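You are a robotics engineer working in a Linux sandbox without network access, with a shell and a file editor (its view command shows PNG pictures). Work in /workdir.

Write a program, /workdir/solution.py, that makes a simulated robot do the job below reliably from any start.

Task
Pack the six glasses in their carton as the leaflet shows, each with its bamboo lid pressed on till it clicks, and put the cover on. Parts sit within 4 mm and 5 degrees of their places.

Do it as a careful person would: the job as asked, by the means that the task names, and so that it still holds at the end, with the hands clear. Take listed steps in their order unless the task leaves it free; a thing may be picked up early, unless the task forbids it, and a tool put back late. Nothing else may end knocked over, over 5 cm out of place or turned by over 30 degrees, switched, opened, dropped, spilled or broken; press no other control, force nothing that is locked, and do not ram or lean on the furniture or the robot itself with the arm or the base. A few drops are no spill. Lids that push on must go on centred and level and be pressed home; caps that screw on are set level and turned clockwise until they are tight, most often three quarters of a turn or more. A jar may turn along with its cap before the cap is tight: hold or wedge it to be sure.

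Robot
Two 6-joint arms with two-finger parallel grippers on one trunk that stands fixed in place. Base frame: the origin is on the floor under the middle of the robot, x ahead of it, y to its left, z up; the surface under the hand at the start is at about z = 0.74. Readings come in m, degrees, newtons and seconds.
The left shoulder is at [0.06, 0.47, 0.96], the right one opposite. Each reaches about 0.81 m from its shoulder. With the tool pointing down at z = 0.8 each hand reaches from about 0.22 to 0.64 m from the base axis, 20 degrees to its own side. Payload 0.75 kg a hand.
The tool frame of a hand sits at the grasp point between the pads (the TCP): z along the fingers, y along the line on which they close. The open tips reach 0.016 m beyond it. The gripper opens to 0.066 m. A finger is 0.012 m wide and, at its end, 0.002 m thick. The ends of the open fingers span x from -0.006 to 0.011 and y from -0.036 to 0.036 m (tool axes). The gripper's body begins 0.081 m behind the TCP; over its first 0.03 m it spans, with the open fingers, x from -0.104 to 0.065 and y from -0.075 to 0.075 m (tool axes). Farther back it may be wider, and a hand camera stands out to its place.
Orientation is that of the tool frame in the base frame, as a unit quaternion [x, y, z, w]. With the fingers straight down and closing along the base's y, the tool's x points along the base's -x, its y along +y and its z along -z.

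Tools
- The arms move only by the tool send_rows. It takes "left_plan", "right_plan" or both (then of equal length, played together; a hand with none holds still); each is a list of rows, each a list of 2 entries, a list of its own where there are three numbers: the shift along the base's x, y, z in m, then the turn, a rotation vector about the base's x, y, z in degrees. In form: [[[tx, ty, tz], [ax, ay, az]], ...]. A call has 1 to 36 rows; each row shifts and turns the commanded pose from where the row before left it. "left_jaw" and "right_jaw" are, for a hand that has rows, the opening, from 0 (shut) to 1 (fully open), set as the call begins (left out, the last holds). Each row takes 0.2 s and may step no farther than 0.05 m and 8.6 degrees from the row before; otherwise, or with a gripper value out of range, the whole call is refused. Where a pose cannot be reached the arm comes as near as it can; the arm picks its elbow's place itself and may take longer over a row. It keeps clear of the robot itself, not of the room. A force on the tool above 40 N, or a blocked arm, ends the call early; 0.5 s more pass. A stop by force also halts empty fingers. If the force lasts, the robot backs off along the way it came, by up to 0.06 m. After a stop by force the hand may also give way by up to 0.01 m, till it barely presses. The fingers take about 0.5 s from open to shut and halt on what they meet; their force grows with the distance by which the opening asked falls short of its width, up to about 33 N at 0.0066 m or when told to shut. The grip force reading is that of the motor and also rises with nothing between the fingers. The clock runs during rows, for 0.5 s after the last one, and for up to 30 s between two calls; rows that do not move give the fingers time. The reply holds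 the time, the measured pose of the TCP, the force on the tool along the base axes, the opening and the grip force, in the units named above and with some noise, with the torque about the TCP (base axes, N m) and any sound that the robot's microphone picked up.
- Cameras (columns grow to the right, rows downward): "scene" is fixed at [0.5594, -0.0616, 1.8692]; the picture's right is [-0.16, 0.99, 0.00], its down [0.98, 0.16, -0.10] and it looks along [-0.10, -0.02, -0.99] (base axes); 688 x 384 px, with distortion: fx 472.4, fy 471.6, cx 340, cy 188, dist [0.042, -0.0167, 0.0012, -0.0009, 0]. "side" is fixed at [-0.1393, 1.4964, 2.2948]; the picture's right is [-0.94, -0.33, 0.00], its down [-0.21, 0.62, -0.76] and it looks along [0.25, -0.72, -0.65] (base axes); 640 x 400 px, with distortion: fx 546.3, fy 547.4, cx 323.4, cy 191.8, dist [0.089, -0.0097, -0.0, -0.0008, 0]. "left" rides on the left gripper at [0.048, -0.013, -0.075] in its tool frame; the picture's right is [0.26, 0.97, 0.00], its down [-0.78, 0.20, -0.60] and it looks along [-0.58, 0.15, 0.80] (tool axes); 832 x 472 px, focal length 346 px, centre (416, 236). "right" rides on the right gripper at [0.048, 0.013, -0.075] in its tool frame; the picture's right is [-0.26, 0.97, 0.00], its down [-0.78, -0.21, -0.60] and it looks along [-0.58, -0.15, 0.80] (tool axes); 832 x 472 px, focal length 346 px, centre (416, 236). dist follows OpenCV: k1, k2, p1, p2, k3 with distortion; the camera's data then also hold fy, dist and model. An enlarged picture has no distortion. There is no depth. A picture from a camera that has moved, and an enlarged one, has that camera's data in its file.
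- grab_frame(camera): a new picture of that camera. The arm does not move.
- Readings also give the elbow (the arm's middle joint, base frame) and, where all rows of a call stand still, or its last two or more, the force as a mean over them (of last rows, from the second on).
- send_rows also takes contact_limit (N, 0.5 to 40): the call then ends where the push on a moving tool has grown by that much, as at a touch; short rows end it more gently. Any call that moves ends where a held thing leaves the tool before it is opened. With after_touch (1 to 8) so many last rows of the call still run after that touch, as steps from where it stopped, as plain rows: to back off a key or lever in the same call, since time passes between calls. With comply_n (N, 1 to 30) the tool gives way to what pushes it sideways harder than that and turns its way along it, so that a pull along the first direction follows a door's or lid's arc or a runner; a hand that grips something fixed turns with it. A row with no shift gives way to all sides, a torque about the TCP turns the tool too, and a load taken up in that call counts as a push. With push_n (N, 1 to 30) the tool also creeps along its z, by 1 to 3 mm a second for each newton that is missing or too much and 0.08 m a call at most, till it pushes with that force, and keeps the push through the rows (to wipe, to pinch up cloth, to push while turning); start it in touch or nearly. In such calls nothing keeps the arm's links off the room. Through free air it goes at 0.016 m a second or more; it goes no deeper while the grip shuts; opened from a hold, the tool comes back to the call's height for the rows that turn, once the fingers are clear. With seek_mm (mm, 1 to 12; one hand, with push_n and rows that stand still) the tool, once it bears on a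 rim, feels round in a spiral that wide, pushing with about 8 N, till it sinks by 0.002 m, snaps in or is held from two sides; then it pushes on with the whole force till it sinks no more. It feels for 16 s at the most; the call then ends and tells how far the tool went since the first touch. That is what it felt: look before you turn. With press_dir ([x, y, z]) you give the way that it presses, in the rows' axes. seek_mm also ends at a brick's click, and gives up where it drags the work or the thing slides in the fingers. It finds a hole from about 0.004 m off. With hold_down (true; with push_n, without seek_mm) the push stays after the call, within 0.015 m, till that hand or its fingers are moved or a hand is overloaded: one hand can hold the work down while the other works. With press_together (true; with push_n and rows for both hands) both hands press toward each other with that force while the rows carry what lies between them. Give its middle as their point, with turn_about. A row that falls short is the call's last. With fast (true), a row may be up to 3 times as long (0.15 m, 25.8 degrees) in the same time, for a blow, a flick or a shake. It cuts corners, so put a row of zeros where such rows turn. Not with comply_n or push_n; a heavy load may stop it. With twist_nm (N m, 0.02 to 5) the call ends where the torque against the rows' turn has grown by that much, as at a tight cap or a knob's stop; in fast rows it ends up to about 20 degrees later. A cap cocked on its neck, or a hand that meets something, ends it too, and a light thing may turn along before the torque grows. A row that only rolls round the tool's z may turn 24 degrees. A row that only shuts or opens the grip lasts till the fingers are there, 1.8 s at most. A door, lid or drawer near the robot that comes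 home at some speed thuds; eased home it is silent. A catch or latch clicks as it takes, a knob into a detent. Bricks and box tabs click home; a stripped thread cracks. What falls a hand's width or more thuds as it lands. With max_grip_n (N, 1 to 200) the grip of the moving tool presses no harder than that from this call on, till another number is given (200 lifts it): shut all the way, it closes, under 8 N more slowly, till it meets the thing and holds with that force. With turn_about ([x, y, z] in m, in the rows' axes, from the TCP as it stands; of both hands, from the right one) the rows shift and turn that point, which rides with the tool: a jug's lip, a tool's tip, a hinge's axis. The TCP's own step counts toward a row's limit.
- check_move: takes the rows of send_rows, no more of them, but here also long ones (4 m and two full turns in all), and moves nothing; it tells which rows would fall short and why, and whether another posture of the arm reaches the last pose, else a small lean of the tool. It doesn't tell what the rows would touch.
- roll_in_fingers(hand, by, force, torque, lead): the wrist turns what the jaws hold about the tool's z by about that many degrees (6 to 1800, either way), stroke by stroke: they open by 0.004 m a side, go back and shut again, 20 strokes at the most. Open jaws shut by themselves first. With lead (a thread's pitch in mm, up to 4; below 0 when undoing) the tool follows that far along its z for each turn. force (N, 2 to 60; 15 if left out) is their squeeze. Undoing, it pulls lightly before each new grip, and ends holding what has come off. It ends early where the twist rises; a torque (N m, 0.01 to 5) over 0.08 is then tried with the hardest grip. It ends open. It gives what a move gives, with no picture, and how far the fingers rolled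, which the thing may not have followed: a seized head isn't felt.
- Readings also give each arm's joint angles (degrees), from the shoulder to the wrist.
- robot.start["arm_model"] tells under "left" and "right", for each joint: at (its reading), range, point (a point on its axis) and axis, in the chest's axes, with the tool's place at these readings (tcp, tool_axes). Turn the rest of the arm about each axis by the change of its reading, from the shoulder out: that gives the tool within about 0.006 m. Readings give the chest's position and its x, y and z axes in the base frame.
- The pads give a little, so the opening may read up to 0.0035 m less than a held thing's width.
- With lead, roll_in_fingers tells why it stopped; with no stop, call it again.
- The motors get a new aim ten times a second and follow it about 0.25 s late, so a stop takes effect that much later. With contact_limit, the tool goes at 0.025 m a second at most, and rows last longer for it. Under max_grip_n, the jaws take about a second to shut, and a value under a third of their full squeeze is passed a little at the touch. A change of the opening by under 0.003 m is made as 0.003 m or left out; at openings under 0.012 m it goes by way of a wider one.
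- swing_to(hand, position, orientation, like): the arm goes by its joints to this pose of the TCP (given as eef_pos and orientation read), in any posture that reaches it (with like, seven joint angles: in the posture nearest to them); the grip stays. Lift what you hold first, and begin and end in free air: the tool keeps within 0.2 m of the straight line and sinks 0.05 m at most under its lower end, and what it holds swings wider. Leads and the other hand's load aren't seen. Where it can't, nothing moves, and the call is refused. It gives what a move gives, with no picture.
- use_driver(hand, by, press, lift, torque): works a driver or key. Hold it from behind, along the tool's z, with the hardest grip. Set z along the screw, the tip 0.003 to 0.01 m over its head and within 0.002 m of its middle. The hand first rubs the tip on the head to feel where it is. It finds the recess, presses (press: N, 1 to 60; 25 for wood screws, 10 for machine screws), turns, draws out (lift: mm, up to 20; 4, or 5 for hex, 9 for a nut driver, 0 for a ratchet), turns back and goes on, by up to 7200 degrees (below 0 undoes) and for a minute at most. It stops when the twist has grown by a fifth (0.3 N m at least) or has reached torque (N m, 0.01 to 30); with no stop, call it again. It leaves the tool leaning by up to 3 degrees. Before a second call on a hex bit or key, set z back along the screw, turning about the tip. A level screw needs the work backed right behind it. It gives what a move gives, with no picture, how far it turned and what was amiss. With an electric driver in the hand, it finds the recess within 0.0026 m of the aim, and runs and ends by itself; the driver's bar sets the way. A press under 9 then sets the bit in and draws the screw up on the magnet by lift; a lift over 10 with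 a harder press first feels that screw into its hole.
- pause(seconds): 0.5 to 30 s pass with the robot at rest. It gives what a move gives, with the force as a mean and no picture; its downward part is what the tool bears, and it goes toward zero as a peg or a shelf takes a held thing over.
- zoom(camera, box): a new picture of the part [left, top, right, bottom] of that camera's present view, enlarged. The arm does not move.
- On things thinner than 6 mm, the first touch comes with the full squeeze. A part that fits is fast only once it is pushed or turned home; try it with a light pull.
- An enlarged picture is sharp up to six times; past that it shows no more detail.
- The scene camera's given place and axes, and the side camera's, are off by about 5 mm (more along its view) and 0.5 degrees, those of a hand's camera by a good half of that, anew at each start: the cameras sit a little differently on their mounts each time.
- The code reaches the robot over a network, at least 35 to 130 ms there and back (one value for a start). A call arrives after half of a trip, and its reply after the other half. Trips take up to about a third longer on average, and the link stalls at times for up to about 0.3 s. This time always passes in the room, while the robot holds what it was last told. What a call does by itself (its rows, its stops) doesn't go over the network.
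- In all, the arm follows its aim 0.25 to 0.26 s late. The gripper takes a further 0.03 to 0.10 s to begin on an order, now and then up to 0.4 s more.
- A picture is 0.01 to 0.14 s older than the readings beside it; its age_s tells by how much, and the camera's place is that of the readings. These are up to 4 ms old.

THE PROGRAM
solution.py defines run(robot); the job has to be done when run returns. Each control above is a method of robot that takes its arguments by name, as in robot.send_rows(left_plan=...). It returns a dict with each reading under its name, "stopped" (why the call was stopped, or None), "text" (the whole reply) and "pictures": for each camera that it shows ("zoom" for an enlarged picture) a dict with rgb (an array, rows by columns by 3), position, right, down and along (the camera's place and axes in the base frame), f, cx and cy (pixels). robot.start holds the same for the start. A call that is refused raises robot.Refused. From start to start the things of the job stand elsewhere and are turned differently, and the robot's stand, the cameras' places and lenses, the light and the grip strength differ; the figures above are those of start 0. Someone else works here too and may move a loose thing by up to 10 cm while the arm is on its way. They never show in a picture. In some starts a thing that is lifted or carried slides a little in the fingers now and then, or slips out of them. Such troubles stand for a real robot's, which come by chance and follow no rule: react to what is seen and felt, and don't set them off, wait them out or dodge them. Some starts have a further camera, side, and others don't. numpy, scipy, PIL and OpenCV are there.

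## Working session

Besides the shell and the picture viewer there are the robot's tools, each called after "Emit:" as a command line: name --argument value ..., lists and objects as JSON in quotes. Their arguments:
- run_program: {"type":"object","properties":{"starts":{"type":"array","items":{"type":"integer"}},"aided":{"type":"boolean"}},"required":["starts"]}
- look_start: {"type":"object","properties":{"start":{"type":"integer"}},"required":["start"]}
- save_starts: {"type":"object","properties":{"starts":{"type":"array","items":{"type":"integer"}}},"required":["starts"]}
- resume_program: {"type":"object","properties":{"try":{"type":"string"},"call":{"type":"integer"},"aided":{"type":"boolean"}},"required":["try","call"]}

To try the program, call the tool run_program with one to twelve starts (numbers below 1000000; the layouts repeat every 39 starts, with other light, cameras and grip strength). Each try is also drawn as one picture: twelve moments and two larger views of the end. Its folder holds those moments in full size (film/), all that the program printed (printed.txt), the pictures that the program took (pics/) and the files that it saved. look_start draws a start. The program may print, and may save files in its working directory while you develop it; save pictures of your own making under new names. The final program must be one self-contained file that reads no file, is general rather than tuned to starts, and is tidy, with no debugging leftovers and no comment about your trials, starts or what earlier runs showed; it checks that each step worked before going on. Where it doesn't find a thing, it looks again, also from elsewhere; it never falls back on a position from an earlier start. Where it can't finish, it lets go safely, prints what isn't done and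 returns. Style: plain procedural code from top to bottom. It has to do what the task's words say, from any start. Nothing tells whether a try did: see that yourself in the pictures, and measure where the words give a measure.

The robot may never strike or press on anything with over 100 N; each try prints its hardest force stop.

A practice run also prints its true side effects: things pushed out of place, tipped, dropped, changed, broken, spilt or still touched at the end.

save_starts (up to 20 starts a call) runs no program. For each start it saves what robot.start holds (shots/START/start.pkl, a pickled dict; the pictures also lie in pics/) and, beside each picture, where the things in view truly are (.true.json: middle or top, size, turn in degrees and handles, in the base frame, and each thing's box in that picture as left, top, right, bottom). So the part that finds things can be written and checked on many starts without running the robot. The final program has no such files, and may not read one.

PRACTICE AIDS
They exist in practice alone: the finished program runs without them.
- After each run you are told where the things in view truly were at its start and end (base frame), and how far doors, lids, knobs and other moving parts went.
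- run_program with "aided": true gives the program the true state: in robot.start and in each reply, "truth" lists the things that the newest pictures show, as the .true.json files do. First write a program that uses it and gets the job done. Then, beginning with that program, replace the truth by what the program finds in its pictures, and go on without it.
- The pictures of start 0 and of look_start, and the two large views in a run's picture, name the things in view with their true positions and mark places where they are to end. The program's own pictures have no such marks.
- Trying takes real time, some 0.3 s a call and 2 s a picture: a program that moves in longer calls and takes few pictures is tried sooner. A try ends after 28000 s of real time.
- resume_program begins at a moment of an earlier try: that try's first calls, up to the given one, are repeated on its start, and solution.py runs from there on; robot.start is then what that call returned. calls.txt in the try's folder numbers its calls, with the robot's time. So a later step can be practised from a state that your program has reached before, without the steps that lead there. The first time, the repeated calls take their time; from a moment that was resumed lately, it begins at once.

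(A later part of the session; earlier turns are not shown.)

```bash
cd /workdir; cat src/h_steps.py
```

```text
# ---------------------------------------------------------------- looking

def snap(hand, names):
    """A picture from a hand's camera, enlarged where the named things fill only a part of it."""
    lens, camera = STATE["lens"][hand], place(hand + " camera")
    size = np.array(lens["rgb"].shape[1::-1])
    corners = np.vstack([apply(place(name), THINGS[name]["shape"]["corners"]) for name in names])
    pixels = np.clip(project(lens, camera, corners), 0, size)
    sharpest = np.linalg.norm(corners.mean(0) - camera[:3, 3]) / lens["f"] / (0.35 * MM)
    scale = min(sharpest, *(size / (np.ptp(pixels, axis=0) + 40)))
    if scale < 1.25:
        return grabbed(hand)
    first = np.clip((pixels.min(0) + pixels.max(0) - size / scale) / 2, 0, size - size / scale)
    picture = zoomed(hand, [*first, *(first + size / scale)])
    note("picture", picture)  # DEV
    return picture


def look(hands, names):
    """Fits the named things to new pictures from these hands. Tells of each if it is there; None if it is hidden."""
    pictures = [snap(hand, names) for hand in hands]
    shares = [follow(name, pictures) for name in names]
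    trace(" look", *hands, *["%s:%s" % (n, "-" if s is None else "%.2f" % s) for n, s in zip(names, shares)])  # DEV
    return {name: None if share is None else bool(share >= 0.55) for name, share in zip(names, shares)}


def go(hand, goal, rise=0.0, drop=0.0):
    """Takes a hand, with what it holds, round all obstacles to drop above the goal."""
    load = held_by(hand)
    points = THINGS[hand]["shape"]["points"]
    if load:
        points = np.vstack([points, apply(local_pose(load), THINGS[load]["shape"]["points"])])
    poses = lowest_way(hand, place(hand), goal, points, obstacles({hand, load}), rise, drop)
    if poses is None:
        raise Mishap(f"the {hand} hand has no free way")
    move(hand, poses)


def park(hand):
    rest = tool_pose([0.22, 0.72 * SIDE[hand], 1.08])
    if apart(place(hand), rest)[0] > 0.05:
        go(hand, rest, rise=np.clip(0.96 - place(hand)[2, 3], 0, 0.1))


def watch(hand, target):
    """Sets a hand's camera to look at a place in the carton from the side of its own shoulder."""
    point = np.r_[0.6 * target[:2, 3] + 0.4 * place("carton")[:2, 3], TABLE_Z + 0.1]
    view = best_view(hand, point, heading(point - shoulder(hand)), 25, 0.35)
    if STATE["reply"][hand + "_width"] < 0.06:
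        set_jaw(hand, 0.066)
    if apart(view, place(hand))[0] > 0.025:
        go(hand, view)


def missing():
    return [name for kind in KINDS for name in names_of(kind) if not THINGS[name]["known"] and kind != "leaflet"]


def find_missing():
    """Searches with the scene camera, the arms out of its way, and then with the hands' cameras."""
    low, high = (0.2, -0.7), (0.85, 0.62)
    for hand in SIDE:
        park(hand)
    search(wide_picture("scene", low, high), low, high)
    for x, y in ((0.4, 0.35), (0.4, 0.05), (0.62, 0.3), (0.3, 0.55)):
        for hand in SIDE:
            if missing() and held_by(hand) is None:
                point = np.array([x, y * SIDE[hand], 0.8])
                go(hand, best_view(hand, point, heading(point - shoulder(hand)), 0, 0.35))
                search(grabbed(hand), point[:2] - 0.2, point[:2] + 0.2)
                park(hand)
    if missing():
        raise Mishap("cannot find: " + ", ".join(missing()))


def check_things():
    """Makes sure that the loose things still stand where they did, and finds those that do not."""
    if not missing():
        loose = [name for kind in HANDLING for name in names_of(kind) if THINGS[name]["parent"] is None]
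        outlines = np.vstack([footprint(name)[:, 0] * MM for name in loose])
        picture, before = wide_picture("scene", outlines.min(0), outlines.max(0)), saved_filter()
        shares = []  # DEV
        for name in loose:
            doubt(name, 1.5)
            share = fit(name, [picture])
            restore_filter(before)
            THINGS[name]["known"] = share is None or share > 0.4
            shares.append("%s:%s" % (name[:2] + name[-1], "-" if share is None else "%.0f" % (100 * share)))  # DEV
        trace("check", *shares, "MISSING" * bool(missing()))  # DEV
    if missing():
        find_missing()


def calibrate(hand):
    """Looks at the carton and its neighbours from several sides, which shows how the arm's readings are off."""
    confirmed = 0
    for swing, tilt, distance in ((0, 10, 0.33), (40, 30, 0.27), (-40, 30, 0.27), (0, 0, 0.22)):
        point = apply(place("carton"), (0, 0, 0.06))
        go(hand, best_view(hand, point, heading(point - shoulder(hand)) + swing, tilt, distance))
        picture = grabbed(hand)
        shares = [fit(name, [picture]) for name in (hand, "carton", "cover", "long divider", *names_of("lid"))]
        trace("calibrate", hand, *["-" if s is None else "%.2f" % s for s in shares])  # DEV
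        confirmed += (shares[1] or 0) >= 0.55
    park(hand)
    if confirmed < 3:
        raise Mishap(f"the {hand} hand does not see the carton where it should be")


# ---------------------------------------------------------------- taking and putting

def feet_error(name, target):
    """How far the foot of a thing is off its target pose: sideways and in height, at its worst corners."""
    corners = THINGS[name]["shape"]["corners"]
    feet = corners[corners[:, 2] < 2.5 * MM]
    error = apply(place(name), feet) - apply(target, feet)
    return np.linalg.norm(error[:, :2], axis=1).max(), error[:, 2].max()


def holds(plan):
    """Whether the fingers stand as far apart as the planned grip should keep them."""
    width = STATE["reply"][plan["hand"] + "_width"]
    return max(plan["width"] - 4.5 * MM, 0.7 * MM) < width < plan["width"] + 2.5 * MM


def take(name, plan):
    """Grips a thing, looking at it on the way in."""
    hand, grip, expected = plan["hand"], plan["grip"], place(name)
    set_jaw(hand, 0.066)
    go(hand, backed(expected @ grip))
    for distance in (0.036, 0):
        if not look([hand], [name])[name] or apart(place(name), expected)[0] > 0.015:
            THINGS[name]["known"] = THINGS[name]["parent"] is not None
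            raise Mishap(f"the {name} is not where it was")
        if abs(STATE["reply"][hand + "_width"] - plan["wide"]) > 0.004 and distance == 0:
            set_jaw(hand, plan["wide"])
        for _ in range(4):
            glide(hand, backed(place(name) @ grip, distance))
            error = (inverse(backed(place(name) @ grip, distance)) @ place(hand))[:3, 3]
            if np.abs(error / (1.5, 1.2, 1.8)).max() < MM:
                break
    trace(" at grip", ((inverse(place(name) @ grip) @ place(hand))[:3, 3] / MM).round(1))  # DEV
    set_jaw(hand, 0, HANDLING[THINGS[name]["kind"]]["squeeze"])
    trace(" width %.1f" % (STATE["reply"][hand + "_width"] / MM), STATE["reply"][hand + "_grip_force"])  # DEV
    if not holds(plan):
        let_go(hand, plan["wide"])
        raise Mishap(f"the {name} is not in the fingers")
    slip = inverse(place(hand)) @ place(name) @ grip
    reset(name, pose(turn(turn_vector(slip[:3, :3]) * [0, 1, 0]), slip[:3, 3] * [1, 0, 1]) @ inverse(grip), hand, 1)
    STATE["clicks"] = 0


def let_go(hand, opening):
    """Stops pressing, opens the fingers no wider than there is room for, and draws them back."""
    play(hand, [STATE["joints"][hand] + STATE["lead"][hand][:, 0]])
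    set_jaw(hand, opening)
    glide(hand, backed(place(hand), 0.06))
    set_jaw(hand, 0.066)


def target_of(plan, height=0.0):
    """The pose at this height over the place to which a plan leads, moved aside by the plan's present aim."""
    base = place(plan["parent"]) if plan["parent"] else np.eye(4)
    return raised(base @ pose(position=(*plan["aim"], 0)) @ plan["target"], height)


def tool_for(name, plan, height):
    """The tool pose that holds the thing at this height over its target."""
    return target_of(plan, height) @ inverse(local_pose(name))


def lineage(name):
    """The things in which a thing sits, outermost first, and the thing itself."""
    return lineage(THINGS[name]["parent"]) + [name] if name else []


def inspect(name, plan):
    """Looks at a held thing and, with both hands' cameras, at what it goes into. Returns whether it was seen."""
    doubt(name, 0.2)
    seen = look(SIDE if plan["parent"] else [plan["hand"]], lineage(plan["parent"]) + [name])
    trace("  off %.1f height %.1f lean %.1f" % (*np.array(feet_error(name, target_of(plan))) / MM, lean(place(name))),  # DEV
          "Fz", resistance(plan["hand"]), "slip", (apply(local_pose(name) @ plan["grip"], PAD) - PAD) / MM,  # DEV
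          np.degrees(turn_vector((local_pose(name) @ plan["grip"])[:3, :3])))  # DEV
    if not holds(plan):
        raise Mishap(f"the {name} has left the tool")
    if plan["parent"] and seen["carton"] is False:
        raise Mishap("the carton is not where it was")
    return seen[name]


def line_up(name, plan, height, tries):
    """Brings a held thing right over its target, at this height."""
    for _ in range(tries):
        glide(plan["hand"], tool_for(name, plan, height), 0.005)
        if feet_error(name, target_of(plan))[0] < MM:
            inspect(name, plan)
            if feet_error(name, target_of(plan))[0] < 1.2 * MM:
                return


def lower(name, plan):
    """Lowers a held thing in short steps past every rim; a glass passes the first with a berth to the dividers.

    Where the thing is held up, it is lifted off, lined up again and tried a little to the side.
    """
    hand, kind = plan["hand"], THINGS[name]["kind"]
    stops = [(rim + 4) * MM for rim in HANDLING[kind]["rims"]]
    berth = 1.5 * np.sign(plan["target"][:2, 3]) * (kind == "glass")
    sidesteps = [(0, 0), (0, 0), (1, 1), (-1, -1), (1, -1), (-1, 1), (2, 0), (-2, 0), (0, 2), (0, -2)]
    level, stalls = stops[0], 0
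    for _ in range(60):
        plan["aim"] = (1.2 * np.array(sidesteps[0]) + berth * (level >= stops[0])) * MM
        if level in stops:
            line_up(name, plan, level, 6 if level == stops[0] else 3)
        height = feet_error(name, target_of(plan))[1]
        if height < 7 * MM:
            plan["aim"] = np.zeros(2)
            return
        passing = any(abs(height - stop) < 5 * MM for stop in stops) or level in stops
        ahead = [stop for stop in stops if stop < min(level, height - 2 * MM)]
        level = max(height - (9 if passing or stalls else 14) * MM, 3 * MM, *ahead)
        glide(hand, tool_for(name, plan, level), 0.004)
        if passing:
            inspect(name, plan)
        reached = feet_error(name, target_of(plan))[1]
        stalls = stalls + 1 + (resistance(hand) > 3) if reached - level > max(3.5 * MM, 0.5 * (height - level)) else 0
        if stalls: trace("  stall", stalls, "%.1f to %.1f reached %.1f" % (height / MM, level / MM, reached / MM), resistance(hand))  # DEV
        if stalls >= 2:
            sidesteps.pop(0)
            if not sidesteps:
                break
            level, stalls = min([stop for stop in stops if stop > reached + MM], default=stops[0]), 0
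            glide(hand, raised(place(hand), max(level - reached, 0) + 2 * MM), 0.005)
            doubt(name, 1)
            inspect(name, plan)
        elif stalls:
            level = reached
    raise Mishap(f"the {name} does not go in")


def put(name, plan):
    """Carries a held thing to its target, sets it down and lets go."""
    hand, parent = plan["hand"], plan["parent"]
    plan["aim"] = np.zeros(2)
    glide(hand, pulled_in(hand, raised(place(hand), 0.035)))
    look([hand], [name])
    go(hand, tool_for(name, plan, 0), drop=plan["drop"])
    if parent:
        watch(OTHER[hand], target_of(plan))
    if not inspect(name, plan) and parent:
        raise Mishap(f"the {name} cannot be made out in the fingers")
    if parent:
        lower(name, plan)
    else:
        glide(hand, tool_for(name, plan, 5 * MM))
    proud = 2 * MM * bool(parent and THINGS[name]["kind"] == "lid")       # a lid is only laid on for now
    for force in (0, 1.5, 4) if proud else (1.5, 4, 8) if parent else (1.5, 3):
        glide(hand, tool_for(name, plan, proud), 0.004, push=force, point=place(name)[:3, 3])
        trace("  push", force, np.array(feet_error(name, target_of(plan))) / MM, resistance(hand))  # DEV
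        inspect(name, plan)
        if feet_error(name, target_of(plan))[1] < proud + 2.5 * MM:
            break
    if parent and feet_error(name, target_of(plan))[1] > proud + 4 * MM:
        raise Mishap(f"the {name} does not go all the way down")
    if parent:
        reset(name, inverse(place(parent)) @ place(name), parent, 1.5)
    else:
        reset(name, standing(name, place(name)), None, 2)
    let_go(hand, plan["narrow"])
    confirm(name, plan)


def confirm(name, plan):
    """Looks at a thing that has been let go; if need be, once more from elsewhere."""
    hands = SIDE if plan["parent"] else [plan["hand"]]
    if not look(hands, lineage(name))[name]:
        point = apply(place(name), (0, 0, KINDS[THINGS[name]["kind"]]["top"] * MM))
        go(plan["hand"], best_view(plan["hand"], point, heading(point - shoulder(plan["hand"])), 0, 0.22))
        if not look([plan["hand"]], lineage(name))[name]:
            THINGS[name].update(parent=None, known=False)
            raise Mishap(f"the {name} is not where it was let go")
    trace("placed", name, "off %.1f height %.1f lean %.1f" % (*np.array(feet_error(name, target_of(plan))) / MM, lean(place(name))))  # DEV


def lose(name, plan):
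    """Frees the hand after a thing has slipped out. Over its target, it may have fallen into place."""
    over_target = feet_error(name, target_of(plan))[0] < 0.01
    THINGS[name].update(parent=None, known=False)
    let_go(plan["hand"], plan["narrow"])
    if over_target:
        reset(name, plan["target"], plan["parent"], 2)
        confirm(name, plan)


def carry(name, plan):
    """Makes a planned move. A thing that will not go to its target is put back where it was."""
    hand = plan["hand"]
    back = dict(plan, parent=THINGS[name]["parent"], target=local_pose(name), drop=max(plan["drop"], 0.04))
    if plan["parent"] and not STATE["failures"]:
        watch(OTHER[hand], target_of(plan))
    reaching = apply(backed(place(name) @ plan["grip"]), gripper_shape(66)["points"])
    if not plan["parent"] or STATE["failures"] or clearance(reaching, obstacles(set(THINGS) - {OTHER[hand]}), 0.05) < 0.05:
        park(OTHER[hand])
    take(name, plan)
    for attempt, goal in enumerate((plan, plan, plan, back, back)):
        try:
            if attempt in (1, 2):
                park(hand)
                park(OTHER[hand])
                check_things()
                doubt(name, 3)
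            put(name, goal)
            if goal is plan:
                return
            raise Mishap(f"the {name} had to be put back")
        except Mishap as mishap:
            trace("MISHAP in carry", mishap, STATE["reply"][hand + "_width"])  # DEV
            if held_by(hand) and ("left the tool" in str(mishap) or not holds(plan)):
                lose(name, goal)
            if held_by(hand) is None:
                raise
    raise Unfinished(f"the {name} can be neither put in its place nor put back")


def press_home(lid, plan):
    """Presses on the middle of a lid with the fingertips, harder each time, until it has clicked."""
    hand, top = plan["hand"], apply(place(lid), (0, 0, KINDS["lid"]["top"] * MM))
    rotation = (target_of(plan) @ plan["grip"])[:3, :3]
    touch = pose(rotation, top - rotation @ np.array([8 if plan["tilt"] else 3, 0, 15.5]) * MM)
    set_jaw(hand, 0.02)
    go(hand, touch, drop=0.025)
    glide(hand, raised(touch, 0.005))
    clicks = STATE["clicks"]
    for force in (13, 21, 28, 34):
        glide(hand, touch, 0.004, push=force, point=top)
        trace("  press", force, ((inverse(touch) @ place(hand))[:3, 3] / MM).round(1), STATE["reply"][hand + "_contact_force"])  # DEV
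        if STATE["clicks"] > clicks:
            break
    glide(hand, raised(touch, 0.04))
    if not STATE["clicks"]:
        raise Mishap(f"the {lid} has not clicked")


def set_down(hand):
    """Lowers what a hand still holds until something bears it, and lets go."""
    for _ in range(40):
        if resistance(hand) > 3:
            break
        glide(hand, raised(place(hand), -0.01))
    THINGS[held_by(hand)].update(parent=None, known=False)
    let_go(hand, 0.066)
```

```bash
cd /workdir; cat src/i_job.py; cat dev/devlog.py; cat dev/m1.py
```

```text
# ---------------------------------------------------------------- the job

def in_carton(x, y, z=4, yaw=0):
    return pose(about_z(yaw), np.array([x, y, z]) * MM)


CELLS = [(-63, 18), (0, 18), (0, -45), (-63, -45), (63, 18), (63, -45)]
ON_GLASS = pose(position=(0, 0, 0.103))

# the leaflet's steps; a lid goes on the glass that stands at its place
PACKING = ([("long divider", in_carton(0, -13.5))]
           + [("short divider", in_carton(x, -13.5, yaw=90)) for x in (-31.5, 31.5)]
           + [("straw box", in_carton(-14.5, 63)), ("brush tube", in_carton(80, 63))]
           + [(kind, in_carton(x, y)) for kind in ("glass", "lid") for x, y in CELLS]
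           + [("cover", in_carton(0, 0, 55))])


def set_aside(name):
    """Moves a thing to a free spot within easy reach."""
    targets = [option for rank, spot in enumerate(free_spots(name))
               for option in alike(THINGS[name]["kind"], spot, -0.04 * rank)[::2]]
    plan = plan_move(name, SIDE, targets)
    if plan is None:
        raise Mishap(f"the {name} cannot be moved")
    carry(name, plan)


def bring_carton():
    """Clears the packing place and moves the carton there, in several goes where one grip will not do."""
    for _ in range(4):
        goal, now = packing_place(), place("carton")
        distance, angle = apart(now, goal)
        if distance < 0.012 and angle < 8:
            return
        for name in names_of("glass") + names_of("lid"):
            if depth_in(footprint("carton", goal), place(name)[:2, 3]) > -0.06:
                set_aside(name)
        scene, targets = obstacles({"carton", "room", *SIDE}), []
        for share in (0, 0.5):
            for spin in range(-180, 180, 45):
                target = pose(about_z(spin) @ goal[:3, :3], goal[:3, 3] + share * (now[:3, 3] - goal[:3, 3]))
                gain = (distance - apart(target, goal)[0]) / 0.05 + (angle - abs(spin)) / 45
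                if clearance(apply(target, THINGS["carton"]["shape"]["points"]), scene, 0.008) >= 0.008 and gain > 0:
                    targets.append((target, gain + 2 * (share == spin == 0)))
        plan = plan_move("carton", SIDE, targets)
        if plan is None:
            break
        carry("carton", plan)
    raise Mishap("the carton cannot be brought within reach of both hands")


def thing_at(kind, target, parent):
    """The thing of this kind that has been put at or near the target in the frame of parent, or None."""
    return next((name for name in names_of(kind) if THINGS[name]["parent"] == parent
                 and np.linalg.norm((local_pose(name) - target)[:2, 3]) < 0.025), None)


def seated(name, target):
    """Whether a thing is down in its place and upright."""
    error = (local_pose(name) - target)[:3, 3]
    return np.linalg.norm(error[:2]) < 5.5 * MM and error[2] < (5.5 if THINGS[name]["kind"] == "lid" else 4) * MM and lean(local_pose(name)) < 6


def plan_packing(kind, target, parent):
    """The thing to take for a place, the nearest first, and the plan for it; no plan where it has to come nearer."""
    misplaced = thing_at(kind, target, parent)
    loose = [name for name in names_of(kind) if THINGS[name]["parent"] is None]
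    for name in [misplaced] if misplaced else sorted(loose, key=lambda name: place(name)[0, 3]):
        plan = plan_move(name, SIDE, alike(kind, target), parent)
        if plan and (plan["tilt"] <= 30 or np.hypot(*(place(name)[:3, 3] - shoulder(plan["hand"]))[:2]) < 0.66):
            return name, plan
    return name, None if kind in ("glass", "lid") else plan


def pack(kind, target):
    """Puts a thing of this kind in its place, unless one sits there already; a lid is then pressed home."""
    parent, plan = "carton", None
    if kind == "lid":
        parent, target = thing_at("glass", target, "carton"), ON_GLASS
    name = thing_at(kind, target, parent)
    if not (name and seated(name, target)):
        name, plan = plan_packing(kind, target, parent)
        if plan is None and kind in ("glass", "lid", "cover"):
            set_aside(name)
            name, plan = plan_packing(kind, target, parent)
        if plan is None:
            raise Mishap(f"no grip takes the {name} to its place")
        carry(name, plan)
        if not seated(name, target):
            raise Mishap(f"the {name} does not sit right")
    if kind == "lid":
        plan = plan or plan_move(name, SIDE, alike(kind, target), parent)
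        if plan is None:
            raise Mishap(f"no hand reaches the {name} to press it")
        press_home(name, plan)


def persist(step, *arguments):
    """Does a step, with a fresh look at the table before each of its few tries."""
    for failures in range(6):
        STATE["failures"] = failures
        try:
            check_things()
            return step(*arguments)
        except Mishap as mishap:
            trace("MISHAP", mishap)  # DEV
            trouble = str(mishap)
    raise Unfinished(trouble)


def clear_hands():
    for hand in SIDE:
        try:
            if held_by(hand):
                set_down(hand)
            park(hand)
        except Mishap as mishap:
            print(f"The {hand} hand is not out of the way: {mishap}")


def run(robot):
    start_filter(robot)
    start_servo()
    to_do = list(PACKING)
    try:
        for hand in SIDE:
            persist(calibrate, hand)
        persist(bring_carton)
        while to_do:
            persist(pack, *to_do[0])
            to_do.pop(0)
        print("All is packed, the lids have clicked and the cover is on.")
    except Unfinished as trouble:
        print(f"Stopped: {trouble}. Not in place:", ", ".join(kind for kind, _ in to_do))
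    clear_hands()


import pickle, time, os
cv2.setNumThreads(1)
np.set_printoptions(precision=2,suppress=True,linewidth=200)
LOG=[]; TRACE=open('trace.txt','w')
class Counting:
    def __init__(s,robot,n=0): s.robot=robot; s.n=n; s.start=robot.start; s.Refused=robot.Refused
    def __getattr__(s,k):
        def f(**a):
            r=getattr(s.robot,k)(**a); s.n+=1
            if r.get('heard'): trace('SOUND',k,r['heard'])
            return r
        return f
def trace(*a):
    print('%4d %5.0f'%(STATE['robot'].n,STATE['reply']['time']),*a,file=TRACE,flush=True)
def note(what,*a):
    if what=='call':
        LOG.append(('call',STATE['robot'].n,a[0],{k:v for k,v in a[1].items() if 'plan' not in k},{k:v for k,v in a[2].items() if k not in('pictures','truth')},{h:place(h) for h in SIDE},dict(STATE.get('command',{}))))
        keys=STATE.setdefault('keys',set(a[2])|{'pictures'})
        extra=None
        snd=[l for l in a[2]['text'].splitlines() if any(w in l.lower() for w in('sound','click','thud','heard','microph'))]
        if extra: trace('SOUND',extra)
    elif what=='move': LOG.append(('move',STATE['robot'].n)+a)
    elif what=='picture':
        p={k:v for k,v in a[0].items() if k not in('log','rgb')}
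        p['png']=cv2.imencode('.png',a[0]['rgb'],[cv2.IMWRITE_PNG_COMPRESSION,1])[1] if 'position' not in p else None
        LOG.append(('pic',STATE['robot'].n,p,snapshot()))
def snapshot():
    S={k:(v.copy() if hasattr(v,'copy') else v) for k,v in STATE.items() if k not in('robot','lens','reply')}
    S['reply']={k:v for k,v in STATE['reply'].items() if k not in('pictures','text','arm_model')}
    import copy
    return copy.deepcopy((S,{n:{k:v for k,v in t.items() if k!='shape'} for n,t in THINGS.items()}))
def checkpoint(label):
    pickle.dump((STATE['robot'].n,snapshot(),STATE['lens']),open(f'ck_{label}.pkl','wb')); trace('=====',label)
def restore(snap,lens):
    import copy
    S,T=copy.deepcopy(snap); STATE.update(S); STATE['lens']=lens; THINGS.clear(); THINGS.update(T)
    for n,t in T.items(): t['shape']=KINDS[t['kind']]['shape'] if t['kind'] in KINDS else room_shape(200) if n=='room' else gripper_shape(round(S['reply'][n+'_width']/MM*2)/2) if n in SIDE else None
def save(): pickle.dump((STATE.get('lens'),LOG),open('log.pkl','wb'))
def run(robot):
    robot=Counting(robot)
    steps=[('calibrate',lambda:[persist(calibrate,h) for h in SIDE]),('carton',lambda:persist(bring_carton))]
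    labels=['long','short0','short1','straw','tube']+[f'{k}{i}' for k in('glass','lid') for i in range(6)]+['cover']
    steps+=[(l,lambda p=p:persist(pack,*p)) for l,p in zip(labels,PACKING)]+[('park',lambda:0)]
    if RESUME:
        n,snap_,lens=pickle.load(open(f'/workdir/runs/{RESUME[0]}/ck_{RESUME[1]}.pkl','rb')); robot.n=n; STATE['robot']=robot; restore(snap_,lens)
        steps=steps[[l for l,_ in steps].index(RESUME[1]):]
    else:
        start_filter(robot); start_servo()
    try:
        try:
            for label,step in steps:
                checkpoint(label)
                if label==STOP: return
                step()
            print('DONE')
        except Unfinished as e: print('UNFINISHED',label,e); trace('UNFINISHED',e)
        clear_hands()
    finally: save(); print('cpu %.0f'%time.process_time(),'calls',robot.n)
```

```bash
cd /workdir; cat src/b_shapes.py; cat src/c_filter.py
```

```text
# ---------------------------------------------------------------- models of the things

CARD = (175, 140, 100)
CARD_IN_SHADE = (85, 68, 48)
GREEN_CARD = (75, 135, 105)
TABLE_GREEN = (85, 125, 105)
BLUE = (52, 85, 150)
WHITE = (215, 215, 220)
ORANGE = (230, 105, 55)
BAMBOO = (195, 180, 110)
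BLACK = (30, 30, 33)
FLOOR_GREY = (52, 54, 54)


def solid(corners, colour, sharp=True):
    """A convex body with sample points on its edges. Only sharp bodies are matched with pictures."""
    corners = np.array(corners, float) * MM
    hull = ConvexHull(corners)
    samples = []
    for face, (triangle, neighbours) in enumerate(zip(hull.simplices, hull.neighbors)):
        for k, other in enumerate(neighbours):
            normal_a, normal_b = hull.equations[face, :3], hull.equations[other, :3]
            if other > face and normal_a @ normal_b < 0.99999:
                a, b = corners[np.delete(triangle, k)]
                length = np.linalg.norm(b - a)
                count = int(np.clip(length / (2.5 * MM), 1, 80))
                points = a + np.outer(np.arange(count) + 0.5, b - a) / count
                samples.append(np.c_[points, np.tile(np.r_[(b - a) / length, normal_a, normal_b], (count, 1))])
    centre = (corners.min(0) + corners.max(0)) / 2
    return dict(planes=np.unique(hull.equations.round(7), axis=0), samples=np.vstack(samples), corners=corners,
                centre=centre, radius=np.linalg.norm(corners - centre, axis=1).max(),
                colour=colour, sharp=sharp)


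def block(xs, ys, zs, colour, sharp=True):
    return solid([(x, y, z) for x in xs for y in ys for z in zs], colour, sharp)


def plate(outline, colour):
    return solid([(x, y, z) for x, z in outline for y in (-1.5, 1.5)], colour)


def lathed(profile, colour, sharp=True):
    angles = np.radians(np.arange(0, 360, 7.5 if profile[0][0] > 15 else 10))
    return solid([(r * np.cos(a), r * np.sin(a), z) for r, z in profile for a in angles], colour, sharp)


def walls(inner_x, inner_y, thickness, height, colour):
    x, y = inner_x + thickness, inner_y + thickness
    return ([block((s * inner_x, s * x), (-y, y), (0, height), colour) for s in (1, -1)]
            + [block((-x, x), (s * inner_y, s * y), (0, height), colour) for s in (1, -1)])


def shape_of(solids):
    sharp = [s["samples"] for s in solids if s["sharp"]]
    corners = np.vstack([s["corners"] for s in solids])
    return dict(solids=solids, edges=np.vstack(sharp) if sharp else np.zeros((0, 12)), corners=corners,
                points=np.vstack([corners] + [s["samples"][::2, :3] for s in solids]),
                radius=np.linalg.norm(corners, axis=1).max())


def carton_solids():
    ribs = [block((s * 93, s * 89), (y, y + 3), (3, 55), CARD, False) for s in (1, -1) for y in (-18.5, -11.5)]
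    ribs += [block((x + d, x + d + 3), (-75, -71), (3, 30), CARD, False) for x in (31.5, -31.5) for d in (-5, 2)]
    return (walls(93, 75, 3, 78, CARD) + walls(93, 75, 7.5, 55, CARD) + ribs
            + [block((-95, 95), (48, 51), (0, 78), CARD), block((64, 67), (49, 77), (0, 78), CARD),
               block((-95, 95), (-77, 77), (0, 4), CARD_IN_SHADE, False)])


def long_divider_solids():
    solids = [plate([(x * s, z) for x, z in ((90, 0), (92, 2), (92, 40)) for s in (1, -1)], CARD),
              plate([(x * s, z) for x, z in ((29.3, 30), (29.3, 76), (25.5, 80)) for s in (1, -1)], CARD)]
    return solids + [plate([(s * x, z) for x, z in ((33.7, 30), (33.7, 76), (37.5, 80), (90, 80), (92, 78), (92, 30))],
                           CARD) for s in (1, -1)]


def short_divider_solids():
    solids = [plate([(x * s, z) for x, z in ((60.5, 40), (60.5, 78), (58.5, 80)) for s in (1, -1)], CARD)]
    return solids + [plate([(s * x, z) for x, z in ((2.2, 50), (2.2, 4), (6, 0), (58.5, 0), (60.5, 2), (60.5, 50))],
                           CARD) for s in (1, -1)]


def cover_solids():
    return ([block((-100.5, 100.5), (-82.5, 82.5), (0, 76), CARD), block((-45, 45), (-8, 8), (94, 102.5), WHITE, False)]
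            + [block((s * 35, s * 45), (-8, 8), (74, 96), WHITE, False) for s in (1, -1)])


def glass_shape():
    """Glass has no colour; what shows of it is its outline and the ring of its rim."""
    shape = shape_of([lathed([(26, 0), (28, 2), (28, 99), (26.5, 103), (26.5, 112)], None)])
    a = np.radians(np.arange(0, 360, 3))
    ring = np.c_[GLASS_RIM[0] * np.cos(a), GLASS_RIM[0] * np.sin(a), GLASS_RIM[1] + 0 * a] * MM
    up, out = np.tile([0, 0, 1], (len(a), 1)), np.c_[np.cos(a), np.sin(a), 0 * a]
    outline = shape["edges"][(shape["edges"][:, 2] > 3 * MM) & (shape["edges"][:, 2] < 98 * MM)]
    shape["edges"] = np.vstack([np.c_[ring, np.cross(up, out), up, out], outline])
    return shape


def straw_box_shape():
    """Its dark foot does not show against its shadow."""
    shape = shape_of([block((-76, 76), (-10, 10), (0, 100), GREEN_CARD)])
    shape["edges"] = shape["edges"][shape["edges"][:, 2] > 20 * MM]
    return shape


FINGER = [(-1.6, 0, 15.5), (8, 0, 15.5), (-1.2, 2.4, 15.5), (8, 2.4, 15.5),
          (-21.2, 5.3, -40), (19.5, 5.3, -40), (-17, 25.5, -40), (19.5, 25.5, -40)]


@lru_cache(maxsize=None)
def gripper_shape(opening):
    """The hand in its tool frame; the opening is in millimetres."""
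    solids = [block((-18, 20), (-75, 75), (-111, -81), BLACK, False),
              block((-25, 25), (-25, 25), (-215, -105), BLACK, False),
              block((-104, -20), (-28, 28), (-155, -92), BLACK, False),
              block((20, 66), (-32, 32), (-112, -74), BLACK, False)]
    for s in (1, -1):
        solids.append(solid([(x, s * (y + opening / 2), z) for x, y, z in FINGER], BLACK))
        solids.append(solid([(x, s * (y + opening / 2), z) for y in (5, 28) for x, z in
                             ((-23, -38), (22, -38), (33, -56), (33, -82), (-30, -82), (-30, -58))], BLACK, False))
    return shape_of(solids)


def room_shape(table_edge):
    """The table from its near edge on, and the beam that carries the arms."""
    return shape_of([block((table_edge, 1100), (-900, 900), (700, 740), TABLE_GREEN, False),
                     block((-80, 185), (-600, 600), (760, 835), FLOOR_GREY, False)])


GLASS_RIM = (25.5, 111.0)

# shape; height of the top face; colour weights that set this face off; turn after which it looks the same
KINDS = {
    "tray": dict(shape=shape_of(walls(171, 151, 4, 15, BLUE) + [block((-173, 173), (-153, 153), (0, 5), BLUE, False)]),
                 period=180, count=2),
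    "leaflet": dict(shape=shape_of([solid([(x, y + d, z) for x in (-210, 210) for y, z in ((-74, 0), (74, 257))
                                           for d in (0, 3)], WHITE)]),
                    period=360, count=1),
    "carton": dict(shape=shape_of(carton_solids()), top=78, tint=(1, 0, 0), period=360, count=1),
    "cover": dict(shape=shape_of(cover_solids()), top=76, tint=(1, 0, 0), period=180, count=1),
    "long divider": dict(shape=shape_of(long_divider_solids()), top=80, tint=(1, 0, 0), period=180, count=1),
    "short divider": dict(shape=shape_of(short_divider_solids()), top=80, tint=(1, 0, 0), period=180, count=2),
    "straw box": dict(shape=straw_box_shape(), top=100, tint=(-1, 1.8, 0), period=180, count=1),
    "brush tube": dict(shape=shape_of([lathed([(10.5, 0), (10.5, 100)], ORANGE),
                                       lathed([(10.8, 98), (10.8, 110.8), (9.6, 112)], WHITE)]),
                       top=112, tint=(1, 0, 0), period=0, count=1),
    "glass": dict(shape=glass_shape(), top=GLASS_RIM[1], tint=(1, 1, 1), period=0, count=6),
    "lid": dict(shape=shape_of([lathed([(27.5, 9), (27.5, 16.6), (27.1, 17)], BAMBOO),
                                lathed([(24, 0), (24, 10)], FLOOR_GREY, False),
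                                lathed([(4.5, 16), (4.5, 17.05)], BLACK, False)]),
                top=17, tint=(1, 0, -1), period=0, count=6),
}
SCENERY = ("tray", "leaflet")      # these are only roughly modelled, and never moved


def names_of(kind):
    count = KINDS[kind]["count"]
    return [kind] if count == 1 else [f"{kind} {number + 1}" for number in range(count)]


# ---------------------------------------------------------------- the filter

def spread(shift, angle):
    """Six standard deviations from millimetres and degrees, each one number or three."""
    return np.r_[np.broadcast_to(shift, 3) * MM, np.radians(np.broadcast_to(angle, 3))]


def new_slot(sigma):
    """Adds six errors to the filter and returns their place in it."""
    size = len(STATE["mean"])
    STATE["mean"] = np.r_[STATE["mean"], np.zeros(6)]
    STATE["cov"] = np.pad(STATE["cov"], (0, 6))
    slot = slice(size, size + 6)
    STATE["cov"][slot, slot] = np.diag(sigma ** 2)
    return slot


def forget(slot, sigma, keep=0.0):
    """Lets errors fade to the share keep, and makes up for the rest with fresh doubt."""
    STATE["mean"][slot] *= keep
    STATE["cov"][slot, :] *= keep
    STATE["cov"][:, slot] *= keep
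    STATE["cov"][slot, slot] += (1 - keep ** 2) * np.diag(sigma ** 2)


def add_thing(name, kind, base, sigma, parent=None):
    slot = THINGS[name]["slot"] if name in THINGS else new_slot(sigma)
    forget(slot, sigma)
    THINGS[name] = dict(kind=kind, shape=KINDS[kind]["shape"] if kind in KINDS else None,
                        parent=parent, base=base, slot=slot, known=True)


def offset(slot):
    error = STATE["mean"][slot]
    return pose(turn(error[3:]), error[:3])


def true_joints(hand):
    return STATE["joints"][hand] + np.degrees(STATE["mean"][STATE["joint slot"][hand]])


def place(name):
    """The best estimate of a thing's pose in the base frame."""
    thing = THINGS[name]
    if name in SIDE:
        return chain(name, true_joints(name))[0] @ offset(thing["slot"])
    local = thing["base"] @ offset(thing["slot"])
    return place(thing["parent"]) @ local if thing["parent"] else local


def frame_twists(frame, point):
    """How a point shifts and turns, in base axes, with small errors in the axes of a frame."""
    axes = frame[:3, :3]
    return np.block([[axes, np.cross(axes.T, point - frame[:3, 3]).T], [np.zeros((3, 3)), axes]])


def twists(name, point):
    """How a point that rides with a thing shifts and turns with each error in the filter."""
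    if name is None:
        return np.zeros((6, len(STATE["mean"])))
    result = twists(THINGS[name]["parent"], point)
    result[:, THINGS[name]["slot"]] = frame_twists(place(name), point)
    if name in SIDE:
        _, pivots, axes = chain(name, true_joints(name))
        result[:, STATE["joint slot"][name]] = np.c_[np.cross(axes, point - pivots), axes].T
    return result


def doubt(name, shift):
    """Allows that a thing has moved by about so many millimetres, in the ways that it is free to."""
    thing = THINGS[name]
    spin = 0.7 if KINDS[thing["kind"]]["period"] else 0.001
    if thing["parent"] in SIDE:
        origin, rock = thing["base"][:3, 3], 0.2 + 10 * STATE["reply"][thing["parent"] + "_width"]
        ways = (frame_twists(thing["base"], origin).T @ frame_twists(pose(position=PAD), origin)
                * spread((1, 0.15, 1), (rock, 0.7, 0.12)))
    elif thing["parent"] is None or thing["kind"] == "glass":
        ways = np.diag(spread((1, 1, 0.01), (0.005, 0.005, spin)))
    else:
        ways = np.diag(spread(1, (0.7, 0.7, spin)))
    STATE["cov"][thing["slot"], thing["slot"]] += shift ** 2 * ways @ ways.T


def reset(name, frame, parent, shift):
    """Drops what was known of a thing: it is at this pose in the frame of parent, give or take the shift."""
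    add_thing(name, THINGS[name]["kind"], frame, spread(0.15, (0.1, 0.1, 0.1)), parent)
    doubt(name, shift)


def take_readings(reply):
    """Notes where the arms are read to be. What the joint offsets leave unexplained fades as they move."""
    STATE["reply"] = reply
    for hand in SIDE:
        read = pose(Rotation.from_quat(reply[hand + "_orientation"]).as_matrix(), reply[hand + "_eef_pos"])
        joints = joints_for(hand, read)
        travel = np.abs(joints - STATE["joints"].get(hand, joints)).max()
        forget(THINGS[hand]["slot"], spread(0.4, 0.15), np.exp(-travel / 20))
        slot = STATE["joint slot"][hand]
        STATE["cov"][slot, slot] += np.eye(6) * np.radians(0.004) ** 2 * travel
        STATE["read"][hand], STATE["joints"][hand] = read, joints
        THINGS[hand]["shape"] = gripper_shape(round(reply[hand + "_width"] / MM * 2) / 2)


def camera_pose(picture):
    axes = np.array([picture["right"], picture["down"], picture["along"]]).T
    return pose(Rotation.from_matrix(axes).as_matrix(), picture["position"])


def start_filter(robot):
    STATE.clear()
    THINGS.clear()
    STATE.update(robot=robot, mean=np.zeros(0), cov=np.zeros((0, 0)), joints={}, read={}, lens={},
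                 random=np.random.default_rng(0))
    STATE["jitter"] = new_slot(spread(1, 1))
    STATE["joint slot"] = {hand: new_slot(np.radians([0.7, 0.8, 0.8, 2.2, 1.5, 2.2])) for hand in SIDE}
    for hand in SIDE:
        add_thing(hand, "hand", None, spread(0.4, 0.15))
    take_readings(robot.start)
    add_thing("room", "room", np.eye(4), spread(0.01, 0.001))
    THINGS["room"]["shape"] = room_shape(200)
    for kind in KINDS:
        for name in names_of(kind):
            add_thing(name, kind, np.eye(4), spread(1, 1))
            THINGS[name]["known"] = False
    for camera, picture in robot.start["pictures"].items():
        STATE["lens"][camera] = picture
        if camera in SIDE:
            mount = inverse(STATE["read"][camera]) @ camera_pose(picture)
            add_thing(camera + " camera", "camera", mount, spread((2.2, 2.2, 4), 0.22), camera)
        else:
            add_thing(camera + " camera", "camera", camera_pose(picture), spread((5, 5, 10), 0.5))


def saved_filter():
    return STATE["mean"].copy(), STATE["cov"].copy()


def restore_filter(saved):
    STATE["mean"], STATE["cov"] = saved[0].copy(), saved[1].copy()
```

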